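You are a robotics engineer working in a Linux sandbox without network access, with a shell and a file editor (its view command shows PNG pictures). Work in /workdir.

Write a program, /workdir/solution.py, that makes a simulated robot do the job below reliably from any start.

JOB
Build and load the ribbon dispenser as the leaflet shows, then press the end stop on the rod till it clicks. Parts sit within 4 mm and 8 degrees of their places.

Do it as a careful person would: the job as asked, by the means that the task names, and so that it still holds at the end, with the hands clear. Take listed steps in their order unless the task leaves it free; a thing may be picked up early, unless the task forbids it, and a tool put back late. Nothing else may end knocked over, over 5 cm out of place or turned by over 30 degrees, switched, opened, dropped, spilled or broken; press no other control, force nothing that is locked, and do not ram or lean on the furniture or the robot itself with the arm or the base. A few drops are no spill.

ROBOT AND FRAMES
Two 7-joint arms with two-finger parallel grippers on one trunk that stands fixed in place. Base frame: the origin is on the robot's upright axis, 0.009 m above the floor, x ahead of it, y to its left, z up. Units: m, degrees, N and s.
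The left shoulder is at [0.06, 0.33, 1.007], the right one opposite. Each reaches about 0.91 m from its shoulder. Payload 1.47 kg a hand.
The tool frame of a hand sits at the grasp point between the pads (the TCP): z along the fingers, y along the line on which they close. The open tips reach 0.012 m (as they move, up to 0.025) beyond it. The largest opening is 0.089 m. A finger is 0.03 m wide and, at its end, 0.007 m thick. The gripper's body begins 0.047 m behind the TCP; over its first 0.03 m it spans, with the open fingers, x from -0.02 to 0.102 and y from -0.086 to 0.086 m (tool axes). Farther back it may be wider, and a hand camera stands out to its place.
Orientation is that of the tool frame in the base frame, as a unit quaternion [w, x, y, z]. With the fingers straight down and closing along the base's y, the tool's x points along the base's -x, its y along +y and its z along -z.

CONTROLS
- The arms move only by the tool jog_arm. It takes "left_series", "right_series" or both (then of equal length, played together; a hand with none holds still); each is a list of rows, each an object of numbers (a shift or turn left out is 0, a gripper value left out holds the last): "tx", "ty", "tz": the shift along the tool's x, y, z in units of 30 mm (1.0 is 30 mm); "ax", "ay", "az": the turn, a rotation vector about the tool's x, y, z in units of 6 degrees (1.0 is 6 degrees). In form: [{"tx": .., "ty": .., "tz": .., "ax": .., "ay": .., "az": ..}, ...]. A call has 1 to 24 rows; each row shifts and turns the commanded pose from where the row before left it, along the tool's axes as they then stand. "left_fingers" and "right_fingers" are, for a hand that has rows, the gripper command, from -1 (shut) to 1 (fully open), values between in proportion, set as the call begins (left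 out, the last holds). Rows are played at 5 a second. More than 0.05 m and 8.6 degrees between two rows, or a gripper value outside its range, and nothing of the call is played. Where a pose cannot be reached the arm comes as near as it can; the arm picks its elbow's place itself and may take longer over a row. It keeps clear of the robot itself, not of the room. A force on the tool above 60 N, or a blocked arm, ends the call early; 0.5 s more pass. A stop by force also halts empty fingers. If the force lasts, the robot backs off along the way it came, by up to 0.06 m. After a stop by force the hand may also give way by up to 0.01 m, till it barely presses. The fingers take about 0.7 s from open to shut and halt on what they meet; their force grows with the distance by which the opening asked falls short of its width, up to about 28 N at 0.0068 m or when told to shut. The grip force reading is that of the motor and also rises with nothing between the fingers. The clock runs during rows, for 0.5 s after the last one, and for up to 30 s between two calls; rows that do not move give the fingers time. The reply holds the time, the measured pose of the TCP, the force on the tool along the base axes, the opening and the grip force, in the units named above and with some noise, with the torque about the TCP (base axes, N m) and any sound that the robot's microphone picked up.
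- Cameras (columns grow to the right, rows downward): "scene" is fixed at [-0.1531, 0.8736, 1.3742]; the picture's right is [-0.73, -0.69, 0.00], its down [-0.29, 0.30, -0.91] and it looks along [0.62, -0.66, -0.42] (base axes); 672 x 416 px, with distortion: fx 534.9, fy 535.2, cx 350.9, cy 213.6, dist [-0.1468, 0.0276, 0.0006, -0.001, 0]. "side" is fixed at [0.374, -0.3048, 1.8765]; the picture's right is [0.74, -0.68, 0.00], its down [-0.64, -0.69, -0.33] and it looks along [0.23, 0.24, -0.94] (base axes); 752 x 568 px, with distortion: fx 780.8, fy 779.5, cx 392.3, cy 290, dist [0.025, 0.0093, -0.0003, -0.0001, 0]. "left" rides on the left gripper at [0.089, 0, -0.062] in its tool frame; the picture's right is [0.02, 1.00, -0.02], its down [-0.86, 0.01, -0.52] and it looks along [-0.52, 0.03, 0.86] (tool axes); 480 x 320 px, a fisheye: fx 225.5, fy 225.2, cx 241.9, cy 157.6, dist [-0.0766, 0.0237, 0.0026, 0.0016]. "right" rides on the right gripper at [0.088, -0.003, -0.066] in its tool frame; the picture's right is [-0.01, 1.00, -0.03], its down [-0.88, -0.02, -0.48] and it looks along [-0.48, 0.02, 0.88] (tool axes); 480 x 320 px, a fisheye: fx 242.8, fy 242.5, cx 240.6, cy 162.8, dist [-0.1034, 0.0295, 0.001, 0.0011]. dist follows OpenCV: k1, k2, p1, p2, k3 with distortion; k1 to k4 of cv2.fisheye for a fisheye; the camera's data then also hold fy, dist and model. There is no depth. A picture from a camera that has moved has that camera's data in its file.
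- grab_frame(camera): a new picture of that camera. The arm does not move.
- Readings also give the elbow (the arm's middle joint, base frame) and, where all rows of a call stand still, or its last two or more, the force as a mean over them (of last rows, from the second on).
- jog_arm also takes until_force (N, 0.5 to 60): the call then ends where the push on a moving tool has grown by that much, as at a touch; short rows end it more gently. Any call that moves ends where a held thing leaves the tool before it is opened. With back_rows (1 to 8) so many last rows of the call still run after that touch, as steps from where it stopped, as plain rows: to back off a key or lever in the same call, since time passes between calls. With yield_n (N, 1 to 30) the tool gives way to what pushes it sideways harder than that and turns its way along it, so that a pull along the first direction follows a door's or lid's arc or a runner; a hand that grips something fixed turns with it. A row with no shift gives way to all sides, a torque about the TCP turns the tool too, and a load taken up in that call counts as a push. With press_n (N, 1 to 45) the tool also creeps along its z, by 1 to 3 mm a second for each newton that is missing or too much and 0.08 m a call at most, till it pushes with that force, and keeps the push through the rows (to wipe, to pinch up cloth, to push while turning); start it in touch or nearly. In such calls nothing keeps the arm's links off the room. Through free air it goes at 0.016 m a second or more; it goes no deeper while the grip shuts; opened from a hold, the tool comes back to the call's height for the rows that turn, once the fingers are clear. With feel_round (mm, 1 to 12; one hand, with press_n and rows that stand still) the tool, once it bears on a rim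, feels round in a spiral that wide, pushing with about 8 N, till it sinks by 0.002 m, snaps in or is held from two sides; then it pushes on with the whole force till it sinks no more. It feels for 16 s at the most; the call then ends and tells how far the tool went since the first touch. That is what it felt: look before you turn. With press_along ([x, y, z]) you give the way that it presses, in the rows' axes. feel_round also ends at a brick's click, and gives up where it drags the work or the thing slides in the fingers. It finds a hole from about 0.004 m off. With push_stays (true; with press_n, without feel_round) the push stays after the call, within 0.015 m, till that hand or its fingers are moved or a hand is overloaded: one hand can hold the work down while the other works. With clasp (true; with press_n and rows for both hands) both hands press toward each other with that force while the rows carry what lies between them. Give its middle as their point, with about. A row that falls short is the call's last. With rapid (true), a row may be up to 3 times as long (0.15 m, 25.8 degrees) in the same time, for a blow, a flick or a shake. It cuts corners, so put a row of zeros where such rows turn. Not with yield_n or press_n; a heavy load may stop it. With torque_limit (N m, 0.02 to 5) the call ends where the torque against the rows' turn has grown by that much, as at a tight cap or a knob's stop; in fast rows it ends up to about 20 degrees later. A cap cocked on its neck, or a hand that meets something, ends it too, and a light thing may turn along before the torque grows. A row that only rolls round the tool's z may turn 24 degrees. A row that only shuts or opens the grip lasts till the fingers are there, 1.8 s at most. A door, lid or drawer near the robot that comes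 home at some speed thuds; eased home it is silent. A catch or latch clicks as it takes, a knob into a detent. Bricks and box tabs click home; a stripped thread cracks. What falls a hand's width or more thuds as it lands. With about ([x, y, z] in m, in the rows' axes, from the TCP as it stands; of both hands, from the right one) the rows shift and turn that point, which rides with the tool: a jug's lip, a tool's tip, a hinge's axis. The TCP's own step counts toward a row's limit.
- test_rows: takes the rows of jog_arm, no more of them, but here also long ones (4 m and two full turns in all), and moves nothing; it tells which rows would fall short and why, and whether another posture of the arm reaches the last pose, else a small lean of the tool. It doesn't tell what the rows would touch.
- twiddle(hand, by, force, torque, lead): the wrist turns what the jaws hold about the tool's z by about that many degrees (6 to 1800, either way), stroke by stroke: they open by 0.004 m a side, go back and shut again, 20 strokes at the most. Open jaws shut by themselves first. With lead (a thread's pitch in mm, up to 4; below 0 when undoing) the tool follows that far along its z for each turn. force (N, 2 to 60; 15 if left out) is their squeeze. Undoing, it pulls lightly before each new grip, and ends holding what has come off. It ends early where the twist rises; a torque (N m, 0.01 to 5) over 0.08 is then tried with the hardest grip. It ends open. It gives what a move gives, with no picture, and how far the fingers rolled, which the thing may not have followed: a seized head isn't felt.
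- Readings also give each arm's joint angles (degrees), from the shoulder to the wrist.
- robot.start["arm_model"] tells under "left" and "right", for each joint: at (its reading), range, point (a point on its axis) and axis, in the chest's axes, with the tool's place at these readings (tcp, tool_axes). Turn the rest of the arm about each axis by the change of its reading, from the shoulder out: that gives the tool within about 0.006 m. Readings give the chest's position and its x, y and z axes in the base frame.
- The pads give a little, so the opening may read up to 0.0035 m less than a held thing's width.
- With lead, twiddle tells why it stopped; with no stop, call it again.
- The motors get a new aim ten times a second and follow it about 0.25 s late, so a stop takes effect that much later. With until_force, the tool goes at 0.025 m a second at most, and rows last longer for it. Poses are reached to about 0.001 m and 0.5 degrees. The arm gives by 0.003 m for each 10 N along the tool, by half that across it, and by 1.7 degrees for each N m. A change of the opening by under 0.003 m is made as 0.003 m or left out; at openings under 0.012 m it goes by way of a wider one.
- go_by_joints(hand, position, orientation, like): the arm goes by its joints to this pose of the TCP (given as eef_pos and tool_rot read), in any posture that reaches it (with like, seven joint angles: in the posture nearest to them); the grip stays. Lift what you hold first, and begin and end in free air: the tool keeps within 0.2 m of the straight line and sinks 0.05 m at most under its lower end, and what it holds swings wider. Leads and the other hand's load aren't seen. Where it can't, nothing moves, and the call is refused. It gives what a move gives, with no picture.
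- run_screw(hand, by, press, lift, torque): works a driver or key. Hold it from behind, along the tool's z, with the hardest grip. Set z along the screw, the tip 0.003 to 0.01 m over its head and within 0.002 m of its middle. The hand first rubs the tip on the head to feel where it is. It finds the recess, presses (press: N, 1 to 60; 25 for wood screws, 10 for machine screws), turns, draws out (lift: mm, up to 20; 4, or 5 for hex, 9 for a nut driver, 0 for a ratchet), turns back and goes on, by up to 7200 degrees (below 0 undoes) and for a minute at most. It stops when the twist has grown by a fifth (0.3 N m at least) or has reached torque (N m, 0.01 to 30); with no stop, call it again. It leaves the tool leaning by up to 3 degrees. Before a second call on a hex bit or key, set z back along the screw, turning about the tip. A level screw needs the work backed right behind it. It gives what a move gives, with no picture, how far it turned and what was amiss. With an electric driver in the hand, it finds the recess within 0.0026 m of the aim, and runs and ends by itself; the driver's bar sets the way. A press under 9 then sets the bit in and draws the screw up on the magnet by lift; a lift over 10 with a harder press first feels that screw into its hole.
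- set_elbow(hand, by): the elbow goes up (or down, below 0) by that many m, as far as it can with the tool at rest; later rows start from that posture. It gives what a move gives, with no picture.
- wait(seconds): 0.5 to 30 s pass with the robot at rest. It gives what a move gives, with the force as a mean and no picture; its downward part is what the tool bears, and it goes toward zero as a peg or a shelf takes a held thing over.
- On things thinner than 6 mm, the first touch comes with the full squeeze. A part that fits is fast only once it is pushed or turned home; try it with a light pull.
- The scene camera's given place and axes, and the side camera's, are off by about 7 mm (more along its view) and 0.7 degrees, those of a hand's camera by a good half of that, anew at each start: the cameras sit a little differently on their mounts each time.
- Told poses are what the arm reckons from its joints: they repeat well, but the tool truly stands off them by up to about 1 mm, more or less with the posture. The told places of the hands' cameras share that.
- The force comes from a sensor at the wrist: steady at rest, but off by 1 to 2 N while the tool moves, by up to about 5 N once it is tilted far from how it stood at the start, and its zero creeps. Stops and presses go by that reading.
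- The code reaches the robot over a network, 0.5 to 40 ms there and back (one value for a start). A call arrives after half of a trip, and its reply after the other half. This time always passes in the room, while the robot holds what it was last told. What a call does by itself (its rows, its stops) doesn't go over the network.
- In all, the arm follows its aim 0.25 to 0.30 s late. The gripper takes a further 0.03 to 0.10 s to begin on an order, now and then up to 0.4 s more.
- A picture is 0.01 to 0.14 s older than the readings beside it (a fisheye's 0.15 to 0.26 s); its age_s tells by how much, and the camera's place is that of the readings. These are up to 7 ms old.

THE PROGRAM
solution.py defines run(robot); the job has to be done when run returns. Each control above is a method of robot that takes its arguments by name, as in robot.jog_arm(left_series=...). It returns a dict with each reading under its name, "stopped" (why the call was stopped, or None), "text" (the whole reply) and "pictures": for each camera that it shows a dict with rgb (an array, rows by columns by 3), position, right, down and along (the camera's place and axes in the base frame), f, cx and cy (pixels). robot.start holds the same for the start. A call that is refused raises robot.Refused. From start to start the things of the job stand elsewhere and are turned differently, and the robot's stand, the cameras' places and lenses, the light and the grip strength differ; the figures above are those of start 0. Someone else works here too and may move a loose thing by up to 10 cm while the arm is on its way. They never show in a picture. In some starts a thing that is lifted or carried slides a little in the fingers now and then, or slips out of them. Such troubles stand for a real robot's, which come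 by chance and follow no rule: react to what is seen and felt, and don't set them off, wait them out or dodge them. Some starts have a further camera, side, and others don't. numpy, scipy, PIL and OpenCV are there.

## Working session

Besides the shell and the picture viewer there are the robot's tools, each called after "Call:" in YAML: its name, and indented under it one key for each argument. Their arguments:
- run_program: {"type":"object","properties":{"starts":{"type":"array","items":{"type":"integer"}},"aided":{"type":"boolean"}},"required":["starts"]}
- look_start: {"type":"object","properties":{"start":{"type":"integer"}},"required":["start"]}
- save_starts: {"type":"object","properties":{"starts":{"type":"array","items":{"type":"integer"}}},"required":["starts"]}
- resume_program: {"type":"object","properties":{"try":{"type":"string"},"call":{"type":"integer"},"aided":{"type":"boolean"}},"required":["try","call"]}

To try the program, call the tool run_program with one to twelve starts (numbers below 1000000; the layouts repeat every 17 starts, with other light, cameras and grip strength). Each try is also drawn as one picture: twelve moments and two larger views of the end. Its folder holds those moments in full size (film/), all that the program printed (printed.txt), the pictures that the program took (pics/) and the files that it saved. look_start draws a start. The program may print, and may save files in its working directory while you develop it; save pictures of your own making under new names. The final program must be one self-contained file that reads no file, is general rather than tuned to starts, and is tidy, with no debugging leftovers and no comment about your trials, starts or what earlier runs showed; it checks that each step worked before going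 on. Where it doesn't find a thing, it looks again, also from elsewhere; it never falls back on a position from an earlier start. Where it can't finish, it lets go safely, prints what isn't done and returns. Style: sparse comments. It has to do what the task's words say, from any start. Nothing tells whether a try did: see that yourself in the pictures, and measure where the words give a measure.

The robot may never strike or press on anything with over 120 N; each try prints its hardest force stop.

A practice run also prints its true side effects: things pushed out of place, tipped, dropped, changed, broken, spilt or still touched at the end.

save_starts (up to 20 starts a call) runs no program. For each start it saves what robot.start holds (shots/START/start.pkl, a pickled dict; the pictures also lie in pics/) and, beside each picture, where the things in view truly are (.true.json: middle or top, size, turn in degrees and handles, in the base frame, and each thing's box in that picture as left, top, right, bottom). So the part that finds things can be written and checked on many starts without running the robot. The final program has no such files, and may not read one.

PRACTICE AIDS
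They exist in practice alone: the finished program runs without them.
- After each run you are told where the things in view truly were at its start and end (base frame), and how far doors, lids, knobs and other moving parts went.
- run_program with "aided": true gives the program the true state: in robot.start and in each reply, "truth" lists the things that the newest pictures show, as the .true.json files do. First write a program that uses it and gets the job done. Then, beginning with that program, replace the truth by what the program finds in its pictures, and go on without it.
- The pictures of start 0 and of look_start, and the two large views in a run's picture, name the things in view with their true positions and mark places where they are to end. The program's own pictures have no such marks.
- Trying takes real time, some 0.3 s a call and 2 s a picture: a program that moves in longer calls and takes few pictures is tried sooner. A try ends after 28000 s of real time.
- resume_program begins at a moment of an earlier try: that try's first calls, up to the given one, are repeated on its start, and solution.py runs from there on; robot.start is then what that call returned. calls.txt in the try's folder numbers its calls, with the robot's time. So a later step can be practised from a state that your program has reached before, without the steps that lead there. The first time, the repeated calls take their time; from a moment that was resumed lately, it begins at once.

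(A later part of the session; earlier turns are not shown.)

View /workdir/v/a.png

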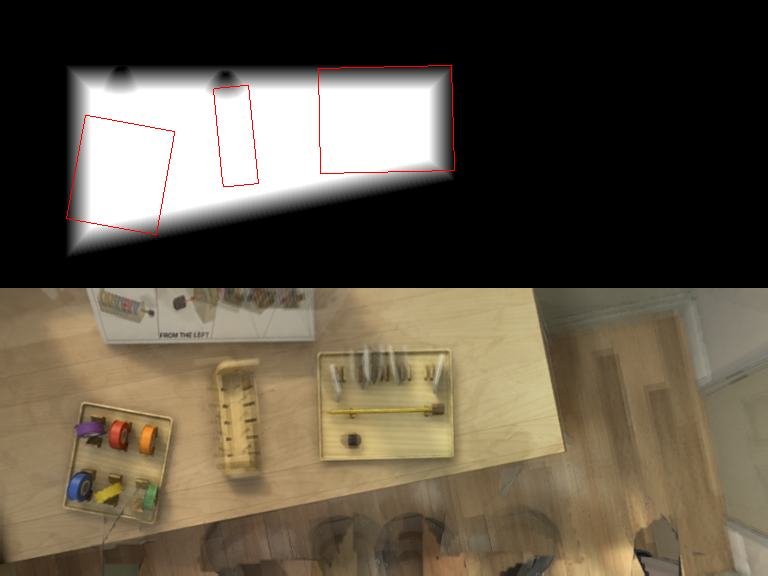

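```bash
cd /workdir; wc -l src/*.py; ls dev
```

```text
    79 src/10_geom.py
   223 src/20_shapes.py
   111 src/30_camera.py
    63 src/35_calib.py
    57 src/40_fit.py
   165 src/45_find.py
   193 src/50_scene.py
    72 src/55_read.py
   213 src/60_arm.py
   214 src/70_plan.py
   314 src/80_hands.py
   380 src/90_job.py
  2084 total
across.py
all.py
ba0.py
base0.py
build.sh
cam0.py
corr14.npy
dims.py
ed.py
kin.py
lab.py
lg.sh
meas.py
mont.py
p1.py
p2.py
p3.py
p4.py
rec.py
resume.py
sheet.py
show.py
slot.py
sum.sh
tab.py
te.py
two.sh
```

```bash
cd /workdir; cat src/70_plan.py
```

```text
# ---------------------------------------------------------------- choosing grips and places

Grip = collections.namedtuple('Grip', 'cost pose width opening')
Plan = collections.namedtuple('Plan', 'cost arm grip pick goal')
NO_PLAN = Plan(np.inf, None, None, None, None)
LIFT = 70.0
LIMIT = 24.0
SPINS = [turn('x', angle) for angle in range(0, 360, 10)]
HOUSING = grid(np.arange(62, 103, 10), span(24, 12), (-48, -65))


def grip_at(cost, tip, attitude, width, margin):
    """A grip in the part's axes, given by the place of the fingers' ends."""
    return Grip(cost, frame(tip, attitude) @ shift(z=-tip_reach(width)), width, min(width + margin, OPEN))


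def fitting_grips(part):
    """Grips with which a part can be brought to its place."""
    size, grips = part.scale, []
    for way, tilt in itertools.product((1, -1), range(0, 51, 10)):
        lean = np.radians(tilt)
        if part.shape is BASE:
            grips += [grip_at((x / 35) ** 2 + (tilt / 50) ** 2, (x, 0, 10 + tilt / 8), hand(90 - 90 * way, tilt), 71 * size, 30)
                      for x in span(40, 20) if tilt < 50]
        elif part.shape is DIVIDER:
            grips.append(grip_at((tilt / 50 - 0.5) ** 2, (0, way * tilt / 8, -3), hand(90 * way, tilt), 5.8, 7))
        elif part.shape is REEL:
            corner = tilt / 3 - 15, REEL_RADIUS * size - 15 - tilt / 20
            tip = 0, way * (corner[0] + 15 * np.cos(lean)), corner[1] + 15 * np.sin(lean)
            grips.append(grip_at((tilt / 60) ** 2, tip, hand(90 * way, tilt), 17.5 * size, 13))
        elif tilt < (40 if (way < 0) == (part.shape is ROD) else 10):
            along = KNOB_START * size + 16.5 if part.shape is ROD else -6
            grips.append(grip_at((tilt / 40) ** 2, (along, 0, -6 if part.shape is ROD else -4),
                                 hand(90 - 90 * way, tilt), 21 * size, 12))
    return grips


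# Ways to pinch a part: the hand's axes, the width, where the pads can bear and how much of that they need.
PINCHES = {
    DIVIDER: [(hand(90), 5.8, spots(0, (-26, 26), (-25, 12)), 0.16), (hand(0), 58.6, spots((-3, 3), 0, (-26, 4)), 0.3),
              (hand(0, 0, 90), 41.5, spots((-3, 3), (-18, 18), -6.4), 0.3)],
    REEL: [(hand(90), 17.5, spots(0, (-15, 15), (11, 24)), 0.8), (hand(0), 51.6, spots((-8, 8), 0, (-6, 6)), 0.7)],
    STOP: [(hand(90), 22, spots(0, (-6, 6), (-5, 5)), 0.9), (hand(0), 21, spots((-9, 9), 0, (-4, 4)), 0.7)],
    ROD: [(hand(0), 21, spots((97, 115), 0, (-4, 4)), 0.7), (hand(0), 7.2, spots((10, 35), 0, (-2, 2)), 1.2)]}


def moving_grips(part):
    """Grips with which a part can be put down somewhere else."""
    grips = []
    for (axes, width, bearing, need), angle, flip in itertools.product(PINCHES[part.shape], range(0, 360, 10), (0, 180)):
        attitude = axes @ turn('y', angle) @ turn('z', flip)
        if part.shape is not DIVIDER and attitude[2, 2] > (0.4 if abs(axes[0, 0]) > 0.5 else -0.8):
            continue
        x, y, z = apply(inv(attitude), bearing * part.scale).T
        for aside, depth in grid(span(10, 10), z.min() + np.arange(3, 19, 1.5)):
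            share = ((abs(x - x.mean() - aside) < 15) & (z < depth)).mean()
            if share > need / 2:
                tip = apply(attitude, (x.mean() + aside, y[0], depth))
                grips.append(grip_at((need / share) ** 2 / 2, tip, attitude, width * part.scale, 8 + width / 10))
    return grips


def is_handy(pose, roll):
    return pose[2, 2] < -0.25 and pose[2, 0] > -0.68 and abs(pose[2, 1]) < np.sin(np.radians(roll))


def way_out(pose):
    """The steepest way up that runs along the pads."""
    return unit(UP - pose[:3, 1] * pose[2, 1])


def cheapest(options, price, limit):
    """The least of cost + price(item) below the limit over (cost, item) pairs, pricing as few as possible."""
    best = None
    for cost, item in sorted(options, key=lambda option: option[0]):
        if cost >= limit:
            break
        cost += price(item)
        if cost < limit:
            limit, best = cost, item
    return limit, best


class Planner:
    def __init__(self, link, scene):
        self.link, self.scene, self.misses = link, scene, []

    def price(self, arm, pose, part, *openings):
        """How strained the arm and how cramped the hand is at a pose."""
        points = apply(pose, np.vstack([HOUSING, *(gripper_shape(round(opening)).edges[:, :3] for opening in openings)]))
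        points = points[points[:, 2] < points[:, 2].min() + 70]
        gaps = self.scene.gaps(np.vstack([points + way_out(pose) * rise for rise in (0, 12, 28)]), part)
        return (np.maximum(3 - gaps, 0) ** 2 / 8 - 4 * np.minimum(gaps, 0)).sum() + arm.strain(pose, shift(z=LIFT) @ pose) / 2

    def best_pick(self, arm, part, grip, limit):
        """The jaws straighten a reel that they meet a little askew, which can gain reach or room."""
        options = []
        askew = grid(span(8, 8), span(12, 4)) if part.shape is REEL and grip.width < 19 and grip.cost < 0.7 else [(0, 0)]
        for spin in SPINS[::3 if part.has_fallen else 1] if part.shape in (REEL, ROD, STOP) else SPINS[:1]:
            pose = part.pose @ spin @ grip.pose
            if is_handy(pose, 50):
                tip = apply(pose, (0, 0, 18))
                missed = sum(2 * np.exp(-(norm(six_of(inv(miss) @ pose)) / 20) ** 2) for miss in self.misses)
                options += [((yaw / 8) ** 2 + (roll / 7) ** 2 + 4 * pose[2, 1] ** 2 + 1 + pose[2, 2] + missed,
                             frame(tip, turn('z', yaw) @ pose @ turn('x', roll)) @ shift(z=-18)) for yaw, roll in askew]
        return cheapest(options, lambda pose: self.price(arm, pose, part, grip.opening, grip.width), limit)

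    def best_goal(self, arm, part, grip, pick, goals, limit):
        def price(goal):
            pose = goal @ grip.pose
            haul = ((arm.split(pose)[0] - arm.split(pick)[0]) / 300) ** 2 + norm(pick[:3, 3] - arm.home[:3, 3]) / 1000
            if abs(goal[2, 3] - self.scene.seat(0)[2, 3]) > 0.01:
                return haul + self.price(arm, pose, part, grip.opening, grip.width)
            return haul + arm.strain(pose, shift(z=LIFT) @ goal @ shift(230 * (part.shape is ROD)) @ grip.pose) / 2

        options = [(cost + 4 * pose[2, 1] ** 2, goal) for cost, goal in goals if is_handy(pose := goal @ grip.pose, 25)]
        return cheapest(options, price, limit)

    def plan(self, part, goals, grips, arms=None, limit=LIMIT):
        best, least = NO_PLAN, min((cost for cost, _ in goals), default=np.inf)
        for grip, arm in itertools.product(sorted(grips, key=lambda grip: grip.cost), arms or self.link.arms):
            budget = min(limit, best.cost) - grip.cost
            if budget < least + 0.2:
                break
            cheapest_goal = min((cost for cost, goal in goals if is_handy(goal @ grip.pose, 25)), default=np.inf)
            cost, pick = self.best_pick(arm, part, grip, budget - cheapest_goal - 0.2)
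            if pick is not None:
                more, goal = self.best_goal(arm, part, grip, pick, goals, budget - cost)
                if goal is not None:
                    best = Plan(grip.cost + cost + more, arm, grip, pick, goal)
        return best

    def fitting(self, part, seat, arms):
        """A plan that takes the part straight to its seat."""
        likenesses = [turn('x', spin) for spin in span(20, 10)] if part.shape in (ROD, STOP) else [np.eye(4), turn('z', 180)]
        return self.plan(part, [(0, seat @ likeness) for likeness in likenesses], fitting_grips(part), arms)

    def work_strain(self, base_pose):
        """How awkward the assembly is with the base at this pose."""
        (left, right), seat = self.link.arms, functools.partial(self.scene.seat, base_pose=base_pose)
        tasks = [(arm, seat(along), [hand(90, tilt) for tilt in (15, 40)])
                 for arm, along in ((right, -62), (left, 78), (right, 140), (left, -140))]
        tasks += [(arm, seat(along), [turn('x', -20) @ hand(90 - 90 * arm.side, tilt) for tilt in (0, 30)])
                  for arm, along in ((left, -120), (right, 120), (right, 335))]
        return sum(min(arm.strain(shift(z=60) @ place @ attitude) for attitude in attitudes)
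                   for arm, place, attitudes in tasks)

    def base_places(self):
        """Free places for the base, label to the front, that both arms work at with ease."""
        scene, places = self.scene, []
        rim = grid(span(100, 20), (-36, 0, 36), [3]) * scene.scale
        for x, y, yaw in grid(np.arange(480, 740, 20), scene.base.centre[1] + span(200, 20), span(45, 15)):
            pose = shift(x, y, scene.table) @ turn('z', yaw - 90)
            points = apply(pose, rim)
            room = scene.room(points).min()
            if room > 15 and (gap := scene.clearance(points, scene.base)) > 8:
                cost = 20 / room + 8 / min(gap, 40) + norm((pose - scene.base.pose)[:3, 3]) / 500 + (yaw / 90) ** 2
                places.append((cost + self.work_strain(pose), pose))
        return sorted((place for place in places if np.isfinite(place[0])), key=lambda place: place[0])

    def free_spots(self, part):
        """A few spots on the table that lie off the rod's line: for both arms, then for each."""
        scene, found = self.scene, []
        points = grid(np.arange(450, 760, 10), span(450, 10), [scene.table + 3])
        gap = np.min([body.distance(points) for body in scene.bodies if body is not part], 0)
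        off_line = abs(scene.base.inner(points)[:, 1])
        room = np.min([scene.room(points), gap, scene.base.distance(points) - 20, off_line + 10], 0)
        reaches = [norm((points - arm.shoulder)[:, :2], axis=1) for arm in self.link.arms]
        for reach in (np.maximum(np.maximum(*reaches), 650), *reaches):
            ranked = points[np.argsort(reach + np.maximum(55 - room, 0) ** 2 / 6 - room / 10)] - UP * 3
            fresh = (spot for spot in ranked[:400:8] if all(norm(spot - other) > 60 for other in found))
            for spot in fresh:
                if self.stages(part, spot):
                    found.append(spot)
                    yield spot
                    break

    def stages(self, part, spot):
        """Poses in which the part rests on the bare table at a spot."""
        scene, stages, attitudes = self.scene, [], [np.eye(4)]
        if part.shape is DIVIDER:
            attitudes += [turn(axis, angle) for axis in 'xy' for angle in (-90, 90)] + [turn('x', 180)]
        elif part.has_fallen:
            attitudes.append(turn('y', -90 * np.sign(part.axis[2])))
        for attitude, yaw in itertools.product(attitudes, range(0, 360, 30)):
            pose = frame(spot - UP * apply(attitude, part.shape.corners * part.scale)[:, 2].min(), turn('z', yaw) @ attitude)
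            skin = part.at(pose).outer(part.shape.skin)
            if min(scene.clearance(skin, part), scene.room(skin).min()) > 8:
                stages.append(pose)
        return stages

    def relay(self, part, seat, arms, limit=LIMIT):
        """A plan that puts the part on the table, from where it is easy to take to its seat."""
        def onward(pose):
            if pose[2, 2] < 0.5:
                return 10 + 2 * pose[0, 2] if abs(pose[2, 0]) > 0.5 else 5 - 3 * pose[2, 2]
            before, part.pose = part.pose, pose
            cost, part.pose = self.fitting(part, seat, arms).cost, before
            return cost

        best, grips = NO_PLAN, moving_grips(part)
        for spot in self.free_spots(part):
            goals = [(onward(pose), pose) for pose in self.stages(part, spot)]
            best = min(best, self.plan(part, goals, grips, limit=min(limit, best.cost)), key=lambda plan: plan.cost)
            if best.cost < 4:
                break
        return best

    def next_move(self, part, seat, arms):
        direct = self.fitting(part, seat, arms)
        relay = self.relay(part, seat, arms, min(LIMIT, direct.cost - 1.5)) if direct.cost > 4 else NO_PLAN
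        return direct if relay is NO_PLAN else relay
```

```bash
cd /workdir; cat src/90_job.py
```

```text
# ---------------------------------------------------------------- the job

ATTEMPTS = 9
ROD_START = BASE_END - ROD_TIP + 8
FINGER_BACK = 16.5
FEELERS = np.array([(0, 0), (0, -3), (2.6, 1.5), (-2.6, 1.5), (0, 3), (2.6, -1.5), (-2.6, -1.5)])


class Job(Hands):
    def __init__(self, robot):
        super().__init__(Link(robot))
        self.order, self.site, self.inspected, self.clicked = [], np.eye(4), False, False

    def survey(self):
        """Find the table, the leaflet and the parts, first from afar and then from close by."""
        shots, close = self.look_over(), []
        self.map_scene(shots)
        first = self.nearest_arm(self.scene.trays[0].centre)
        for tray, arm in zip(self.scene.trays, (first, first.other)):
            close.append(self.look_round(tray.centre + UP * 20, 240, arm))
            shots += close[-1] + self.look_at_leaflet(arm, (30, 15), (130, -15))
        self.map_scene(shots)
        self.scene.learn_colours(shots)
        order = self.read_leaflet(shots)
        self.count_parts([Layers(views, tray.centre) for views, tray in zip(close, self.scene.trays)], Layers(shots))
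        self.order = order

    def map_scene(self, shots):
        scene = Scene(calibrate(shots, [arm.camera for arm in self.link.arms]), shots)
        log('scene', round(scene.table, 1), round(scene.scale, 3), true_err(scene.base), [round(b.rating, 2) for b in scene.bodies], len(scene.leaflet))  #D
        self.scene, self.planner, self.link.page = scene, Planner(self.link, scene), scene.page

    def look_at_leaflet(self, arm, *views):
        return sum((self.look(arm, apply(self.link.page, (along, 120, 0)), bearing, 50, 270) for along, bearing in views), [])

    def read_leaflet(self, shots):
        order, sure = read_order(self.link.page, shots)
        for arm in self.link.arms:
            if not sure:
                log('unsure', order)  #D
                order, sure = read_order(self.link.page, self.look_at_leaflet(arm, (0, 0), (80, 0), (160, 0)))
        log('order', order, sure)  #D
        if not sure:
            raise Trouble('the leaflet could not be read')
        return order

    def count_parts(self, trays, everywhere):
        scene = self.scene
        for name in (*HUES, *['divider'] * len(SLOTS), 'rod', 'stop'):
            part = scene.search(name, trays[name not in HUES])
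            if part.rating < GOOD:
                part = best_of([part, scene.search(name, everywhere)])
            log(' ', name, [round(m.rating, 2) for m in scene.last[:2]], true_err(part), part.axis[2].round(2))  #D
            part.lost = part.rating < GOOD
            scene.parts.append(part)

    def find_way_round(self, body, faces, distance, measure, threshold):
        """Turn a thing's frame so that its mark is on the first of two opposite faces."""
        def outward(face):
            return unit((body.outer(face) - body.centre) * (1, 1, 0))

        views = sorted(itertools.product(faces, self.link.arms),
                       key=lambda view: norm(body.centre + 150 * outward(view[0]) - view[1].shoulder))
        for slant, (face, arm) in itertools.product((50, 65), views):
            shots = self.look(arm, body.outer(face), heading(-outward(face)), slant, distance)
            if shots and not self.track(body, shots):
                self.find_again(body)
                continue
            darker = measure(body, face, shots, [other for other in self.scene.bodies if other is not body])
            log('  mark', body.name, face, arm.name, darker)  #D
            if darker is not None and abs(darker / threshold - 1) > 0.35:
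                body.pose = body.pose @ turn('z', 180 * ((darker > threshold) != (face == faces[0])))
                body.way_known = True
                return
        raise Trouble(f'it was not seen which way round the {body.name} lies')

    def place_base(self):
        """Stand the base, label to the front, where both arms reach it well."""
        base, planner = self.scene.base, self.planner

        def good_places():
            if not base.way_known:
                self.find_way_round(base, [(0, -35.5, 19), (0, 35.5, 19)], 220, label_contrast, 0.11)
            places = planner.base_places()[:12]
            log('  place', [(round(c, 2), p[:2, 3], round(heading(p[:3, 0]))) for c, p in places[:2]], 'now', base.centre, round(heading(base.axis)), round(planner.work_strain(base.pose), 2))  #D
            if not places:
                raise Trouble('no place was found for the base')
            return places

        def make_plan():
            places = good_places()
            swing = wrap(heading(places[0][1][:3, 0]) - heading(base.axis))
            plans = (planner.plan(base, [(cost, pose @ turn('z', short)) for cost, pose in places], fitting_grips(base))
                     for short in (0, -swing / 2, 180 - swing / 2))
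            return next((plan for plan in plans if plan is not NO_PLAN), NO_PLAN)

        enough = planner.work_strain(good_places()[0][1]) + (4 if self.scene.fitted else 1)
        if base.axis[1] < 0 and planner.work_strain(base.pose) < enough:
            self.site = base.pose
        else:
            plan = self.take(base, make_plan)
            self.set_down(plan.arm, plan.goal)
            base.way_known = False

    def pick_up(self, part, seat, arms, choose):
        def make_plan():
            if part.shape is STOP and not (part.way_known or part.has_fallen):
                self.find_way_round(part, [(STOP_END, 0, 0), (-STOP_END, 0, 0)], 190, hole_contrast, 0.22)
            return choose(part, seat, arms)

        return self.take(part, make_plan)

    def fetch(self, part, along, arms=None):
        """Get a part into a hand that can fit it, by way of the table where need be."""
        for _ in range(4):
            seat = self.scene.seat(along)
            plan = self.pick_up(part, seat, arms, self.planner.next_move)
            if norm((plan.goal - seat)[:3, 3]) < 1:
                return plan.arm, inv(seat) @ plan.goal
            self.set_down(plan.arm, plan.goal)
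        raise Trouble(f'the {part.name} could not be brought within reach')

    def leave(self, arm, along, margin=8.0):
        """Let go of a part at its seat and see that it stays there."""
        scene, part = self.scene, arm.held
        self.release(arm, margin)
        if part.shape is not STOP:
            part.pose = scene.seat(along)
        self.check(arm, part)
        log('  seated?', part.name, scene.offset(part, along), round(np.degrees(np.arccos(min(1, abs(part.axis @ scene.base.axis)))), 1))  #D
        if not scene.is_seated(part, along):
            raise Trouble(f'the {part.name} did not stay in its place')

    def fit_divider(self, along):
        scene = self.scene

        def effort(part):
            if scene.base.distance(part.outer(DIVIDER.skin)).min() < 30 and part.centre[2] > scene.table + 35:
                return 0.0
            return min(self.planner.fitting(part, scene.seat(along), None).cost, 20) + norm(scene.offset(part, 0)) / 100

        loose = [part for part in scene.named('divider') if not any(scene.is_seated(part, slot) for slot in SLOTS)]
        arm, likeness = self.fetch(min(loose, key=effort), along)
        for lean in (15, -15, 15, -15):
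            seat = scene.seat(along) @ likeness
            self.carry(arm, seat, 35)
            seen = self.watch(arm, seat[:3, 3] + UP * 20, [(65, 55, 240)], [seat])
            if seen and self.slot_in(arm, scene.seat(along), likeness, lean):
                return self.leave(arm, along)
        raise Trouble('the divider did not go into its slot')

    def slot_in(self, arm, seat, likeness, lean):
        """Feel for the room between the side walls, draw the leaning divider into the slot, right it and push."""
        foot, way = DIVIDER_FOOT * self.scene.scale, np.sign(lean)

        def pose(x, y, height, lean=0):
            return seat @ shift(x * way, y, foot + height) @ turn('y', lean) @ shift(z=-foot) @ likeness

        def height():
            return apply(inv(seat), arm.held.outer((0, 0, DIVIDER_FOOT)))[2] - foot

        def touch(y):
            self.guide(arm, pose(-3.5, y, 23, lean))
            self.guide(arm, pose(-3.5, y, 11, lean), 1, until_force=2.5)
            return height()

        self.guide(arm, pose(-2, 4, height()))
        self.guide(arm, pose(-2, 4, 28), until_force=4)
        wall = touch(4)
        for y in (0, 1.5, -1.5, -3, 3, -0.7, 0.7):
            self.guide(arm, shift(z=4) @ arm.held.pose)
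            if (level := touch(y)) < wall - 1.9:
                for x, sink, leaning in ((0, 2, lean), (4.5, 2.2, lean), (4.5, 4, 0)):
                    self.guide(arm, pose(x, y, level - sink, leaning), 1.5)
                self.guide(arm, pose(4.5, y, level - 20), 3, until_force=8)
                break
        log('  slot', round(wall, 1), round(level, 1), round(height(), 1), y)  #D
        if height() < wall - 16.5:
            return True
        self.guide(arm, shift(z=35 - height()) @ arm.held.pose, 5)
        return False

    def load_reel(self, reel, along):
        scene = self.scene
        arm, likeness = self.fetch(reel, along)
        for _ in range(3):
            seat = scene.seat(along) @ likeness
            self.carry(arm, seat, 48)
            if not self.watch(arm, seat[:3, 3] + UP * 25, [(65, 55, 240)], [seat]):
                continue
            seat = scene.seat(along) @ likeness
            arm.settle(shift(z=48) @ seat @ inv(arm.hold))
            if not self.guide(arm, shift(z=10) @ seat, until_force=4):
                self.guide(arm, seat, 2, until_force=3)
            log('  lowered', scene.offset(reel, along), arm.read('contact_force'))  #D
            if scene.offset(reel, along)[2] < 10:
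                arm.move(shift(z=1) @ arm.aim)
                return self.leave(arm, along, 5)
            self.guide(arm, shift(z=50) @ seat)
        raise Trouble(f'the {reel.name} reel did not go into its bay')

    def inspect(self):
        """Look the whole dispenser over with both cameras."""
        scene, shots = self.scene, []
        for arm in self.link.arms:
            shots += self.look(arm, scene.seat(-30 * arm.side)[:3, 3], heading(scene.base.axis) + 90 - 35 * arm.side, 35, 220)
        for body in scene.with_load(scene.base):
            if not self.track(body, shots, 0.8 * GOOD):
                self.find_again(body)
        log('  inspected', [(p.name, scene.offset(p, 0)) for p in scene.fitted])  #D

    def stand_by(self, choices, opening, gap):
        """Stand each hand `gap` outward of the easiest of its poses at an end of the base; returns those poses."""
        poses, standing = {}, {}
        for arm, options in choices.items():
            outward = frame(self.scene.base.axis * -arm.side * gap)
            poses[arm] = min(options, key=lambda pose: self.planner.price(arm, outward @ pose, None, opening))
            standing[arm] = outward @ poses[arm]
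            self.travel(arm, shift(z=LIFT) @ standing[arm], opening)
            arm.fingers(opening)
        for arm, pose in standing.items():
            self.confirm(arm, shift(z=LIFT) @ pose)
            if arm.move(pose, 10, until_force=5):
                raise Trouble(f'the {arm.name} hand met something beside the base')
        return poses

    def line_up(self, arm, start):
        """Bring the held part onto the rod's line."""
        if norm(self.scene.offset(arm.held, 0)[1:]) > 8 and not self.scene.is_threaded(arm.held):
            self.carry(arm, start, 30)
        self.guide(arm, start, until_force=4)

    def thread_rod(self, rod, stop):
        scene, (left, right) = self.scene, self.link.arms
        if abs(scene.offset(stop, 0)[1]) < 35:
            plan = self.pick_up(stop, scene.seat(STOP_SEAT), [left], self.planner.relay)
            self.set_down(plan.arm, plan.goal)
        _, likeness = self.fetch(rod, ROD_SEAT, [right])
        for _ in range(4):
            if not scene.is_threaded(rod):
                self.line_up(right, scene.seat(ROD_START) @ likeness)
                if not self.watch(right, scene.seat(BASE_END + 10)[:3, 3], [(30, 10, 200), (-5, 65, 200)]):
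                    continue
            if self.push_through(rod, likeness):
                return self.leave(right, ROD_SEAT)
        raise Trouble('the rod did not go through the holes')

    def push_through(self, rod, likeness):
        """Slide the rod home while the left hand backs the base; draw it out again if it jams."""
        scene, (left, right) = self.scene, self.link.arms
        wall, entry = scene.seat(-BASE_END) @ shift(-14.5), scene.seat(BASE_END)
        straddling = [wall @ turn('x', roll) @ hand(180) @ shift(z=-15) for roll in (0, 10, 20)]
        left.move(self.stand_by({left: straddling}, 28, 8)[left], 3, until_force=3)
        asides, slants, short = list(FEELERS), list(FEELERS * 0.3), np.inf
        while asides and slants and short > 3:
            line = entry @ motion(np.r_[0, asides[0], 0, slants[0]]) @ inv(entry)
            right.settle(line @ scene.seat(min(scene.offset(rod, 0)[0] / scene.scale + 8, ROD_START)) @ likeness @ inv(right.hold))
            self.guide(right, line @ scene.seat(ROD_SEAT - 4) @ likeness, until_force=6)
            short = scene.offset(rod, ROD_SEAT)[0]
            log('  pushed', scene.offset(rod, ROD_SEAT), right.read('contact_force'), left.read('contact_force'))  #D
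            (asides if short > 195 * scene.scale else slants).pop(0)
        if short > 3:
            self.guide(right, scene.seat(ROD_START) @ likeness)
        left.move(frame(scene.base.axis * -25) @ left.aim, 10)
        left.move(shift(z=LIFT) @ left.aim)
        return short <= 3

    def press_poses(self, arm, along):
        """Poses in which the back of the shut fingers lies across the rod's line."""
        place = self.scene.seat(along) @ shift(-FINGER_BACK * arm.side)
        return [place @ hand(90, tilt) @ shift(z=-8) for tilt in (10, 20, 30)]

    def fit_stop(self, stop):
        scene, left = self.scene, self.link.left
        _, likeness = self.fetch(stop, STOP_SEAT, [left])
        self.link.sounds.clear()
        for _ in range(3):
            start = scene.seat(STOP_SEAT - 25)
            self.line_up(left, start @ likeness)
            if self.watch(left, start[:3, 3], [(35, 60, 200)]) and self.slide_on(stop, likeness):
                return self.leave(left, STOP_SEAT)
        stop.way_known = False
        raise Trouble('the end stop did not go onto the rod')

    def slide_on(self, stop, likeness):
        """Push the end stop over the rod's tip while the right hand backs the knob."""
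        scene, (left, right) = self.scene, self.link.arms
        backing = self.stand_by({right: self.press_poses(right, ROD_SEAT + KNOB_END)}, 0, 18)[right]
        right.move(backing, 3, until_force=3)
        for y, z in FEELERS:
            left.settle(scene.seat(STOP_SEAT - 18) @ shift(0, y, z - 0.7) @ likeness @ inv(left.hold))
            left.move(frame(scene.base.axis * 30) @ left.aim, 3, until_force=7)
            self.check_grip(left)
            short = (right.pose - backing)[:3, 3] @ scene.base.axis - scene.offset(stop, STOP_SEAT)[0]
            log('  slid', round(short, 1), scene.offset(stop, STOP_SEAT), right.read('contact_force'), left.read('contact_force'))  #D
            if short <= 7:
                break
            self.guide(left, scene.seat(STOP_SEAT - 25) @ likeness, 3)
        right.move(frame(scene.base.axis * 15) @ right.aim, 3)
        return short <= 7

    def press(self):
        """Squeeze the end stop and the knob between the backs of both hands till the stop clicks."""
        scene, link, axis = self.scene, self.link, self.scene.base.axis
        ends = {link.left: STOP_SEAT - STOP_END, link.right: ROD_SEAT + KNOB_END}
        poses = self.stand_by({arm: self.press_poses(arm, along) for arm, along in ends.items()}, 0, 18)
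        standing = {arm: arm.aim for arm in link.arms}
        for _ in range(24):
            stopped = link.follow({arm: [frame(axis * arm.side * step) @ arm.aim for step in (1.5, 3)] for arm in link.arms})
            force = min(-arm.side * arm.read('contact_force') @ axis for arm in link.arms)
            overrun = sum(arm.side * (arm.pose - poses[arm])[:3, 3] @ axis for arm in link.arms)
            self.clicked = any(word in sound for sound in link.sounds for word in ('snap', 'click'))
            if force > 2 or self.clicked: log('  press', round(force, 1), round(overrun, 1))  #D
            if self.clicked or stopped or force > 45 or overrun > 12:
                break
        link.follow({arm: [frame((standing[arm] - arm.aim)[:3, 3] * share) @ arm.aim for share in np.arange(1, 21) / 20]
                     for arm in link.arms})
        link.follow({arm: [shift(z=LIFT * share) @ arm.aim for share in np.arange(1, 6) / 5] for arm in link.arms})
        if not self.clicked:
            raise Trouble('the end stop did not click')

    def loading_steps(self):
        scene = self.scene
        for number, along in enumerate(SLOTS, 1):
            if not any(scene.is_seated(part, along) for part in scene.named('divider')):
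                yield f'fitting divider {number}', self.fit_divider, along
        for colour, along in zip(self.order, BAYS):
            if not scene.is_seated(reel := scene.named(colour)[0], along):
                yield f'loading the {colour} reel', self.load_reel, reel, along

    def remaining(self):
        """The steps that are still to be done, in their order: title, method and arguments."""
        if not self.order:
            yield 'the whole job', self.survey
            return
        scene = self.scene
        rod, stop = scene.named('rod')[0], scene.named('stop')[0]
        for body in scene.bodies:
            if body.lost:
                yield f'finding the {body.name}', self.find_again, body
        if not self.clicked and norm(six_of(inv(self.site) @ scene.base.pose)) > 20:
            yield 'setting the base', self.place_base
        if not self.clicked and not scene.is_threaded(rod):
            yield from self.loading_steps()
        if not self.inspected:
            yield 'checking the dispenser', self.inspect
        if not self.clicked:
            if not scene.is_seated(stop, STOP_SEAT):
                if not scene.is_seated(rod, ROD_SEAT):
                    yield 'threading the rod', self.thread_rod, rod, stop
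                yield 'putting on the end stop', self.fit_stop, stop
            yield 'pressing the end stop home', self.press

    def run(self):
        attempts, trouble = collections.Counter(), None
        while (step := next(self.remaining(), None)) and attempts[step[0]] < ATTEMPTS:
            title, method, *arguments = step
            attempts[title] += 1
            self.inspected = False
            try:
                log('==', title)  #D
                method(*arguments)
                if method == self.inspect:
                    self.inspected, attempts[title] = True, 0
            except (Trouble, ArithmeticError, LookupError, TypeError, ValueError, cv2.error) as error:
                log('TROUBLE', error, '' if isinstance(error, Trouble) else traceback.format_exc())  #D
                trouble = error
                with contextlib.suppress(Trouble):
                    self.let_go()
        for arm in self.link.arms:
            with contextlib.suppress(Trouble):
                self.go_home(arm)
        if step:
            print(f'Not done: {", ".join(title for title, *_ in self.remaining())}. Last trouble: {trouble}.')
        elif amiss := [title for title, *_ in self.loading_steps()]:
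            print(f'Not done well enough: {", ".join(amiss)}.')


def run(robot):
    Job(robot).run()
```

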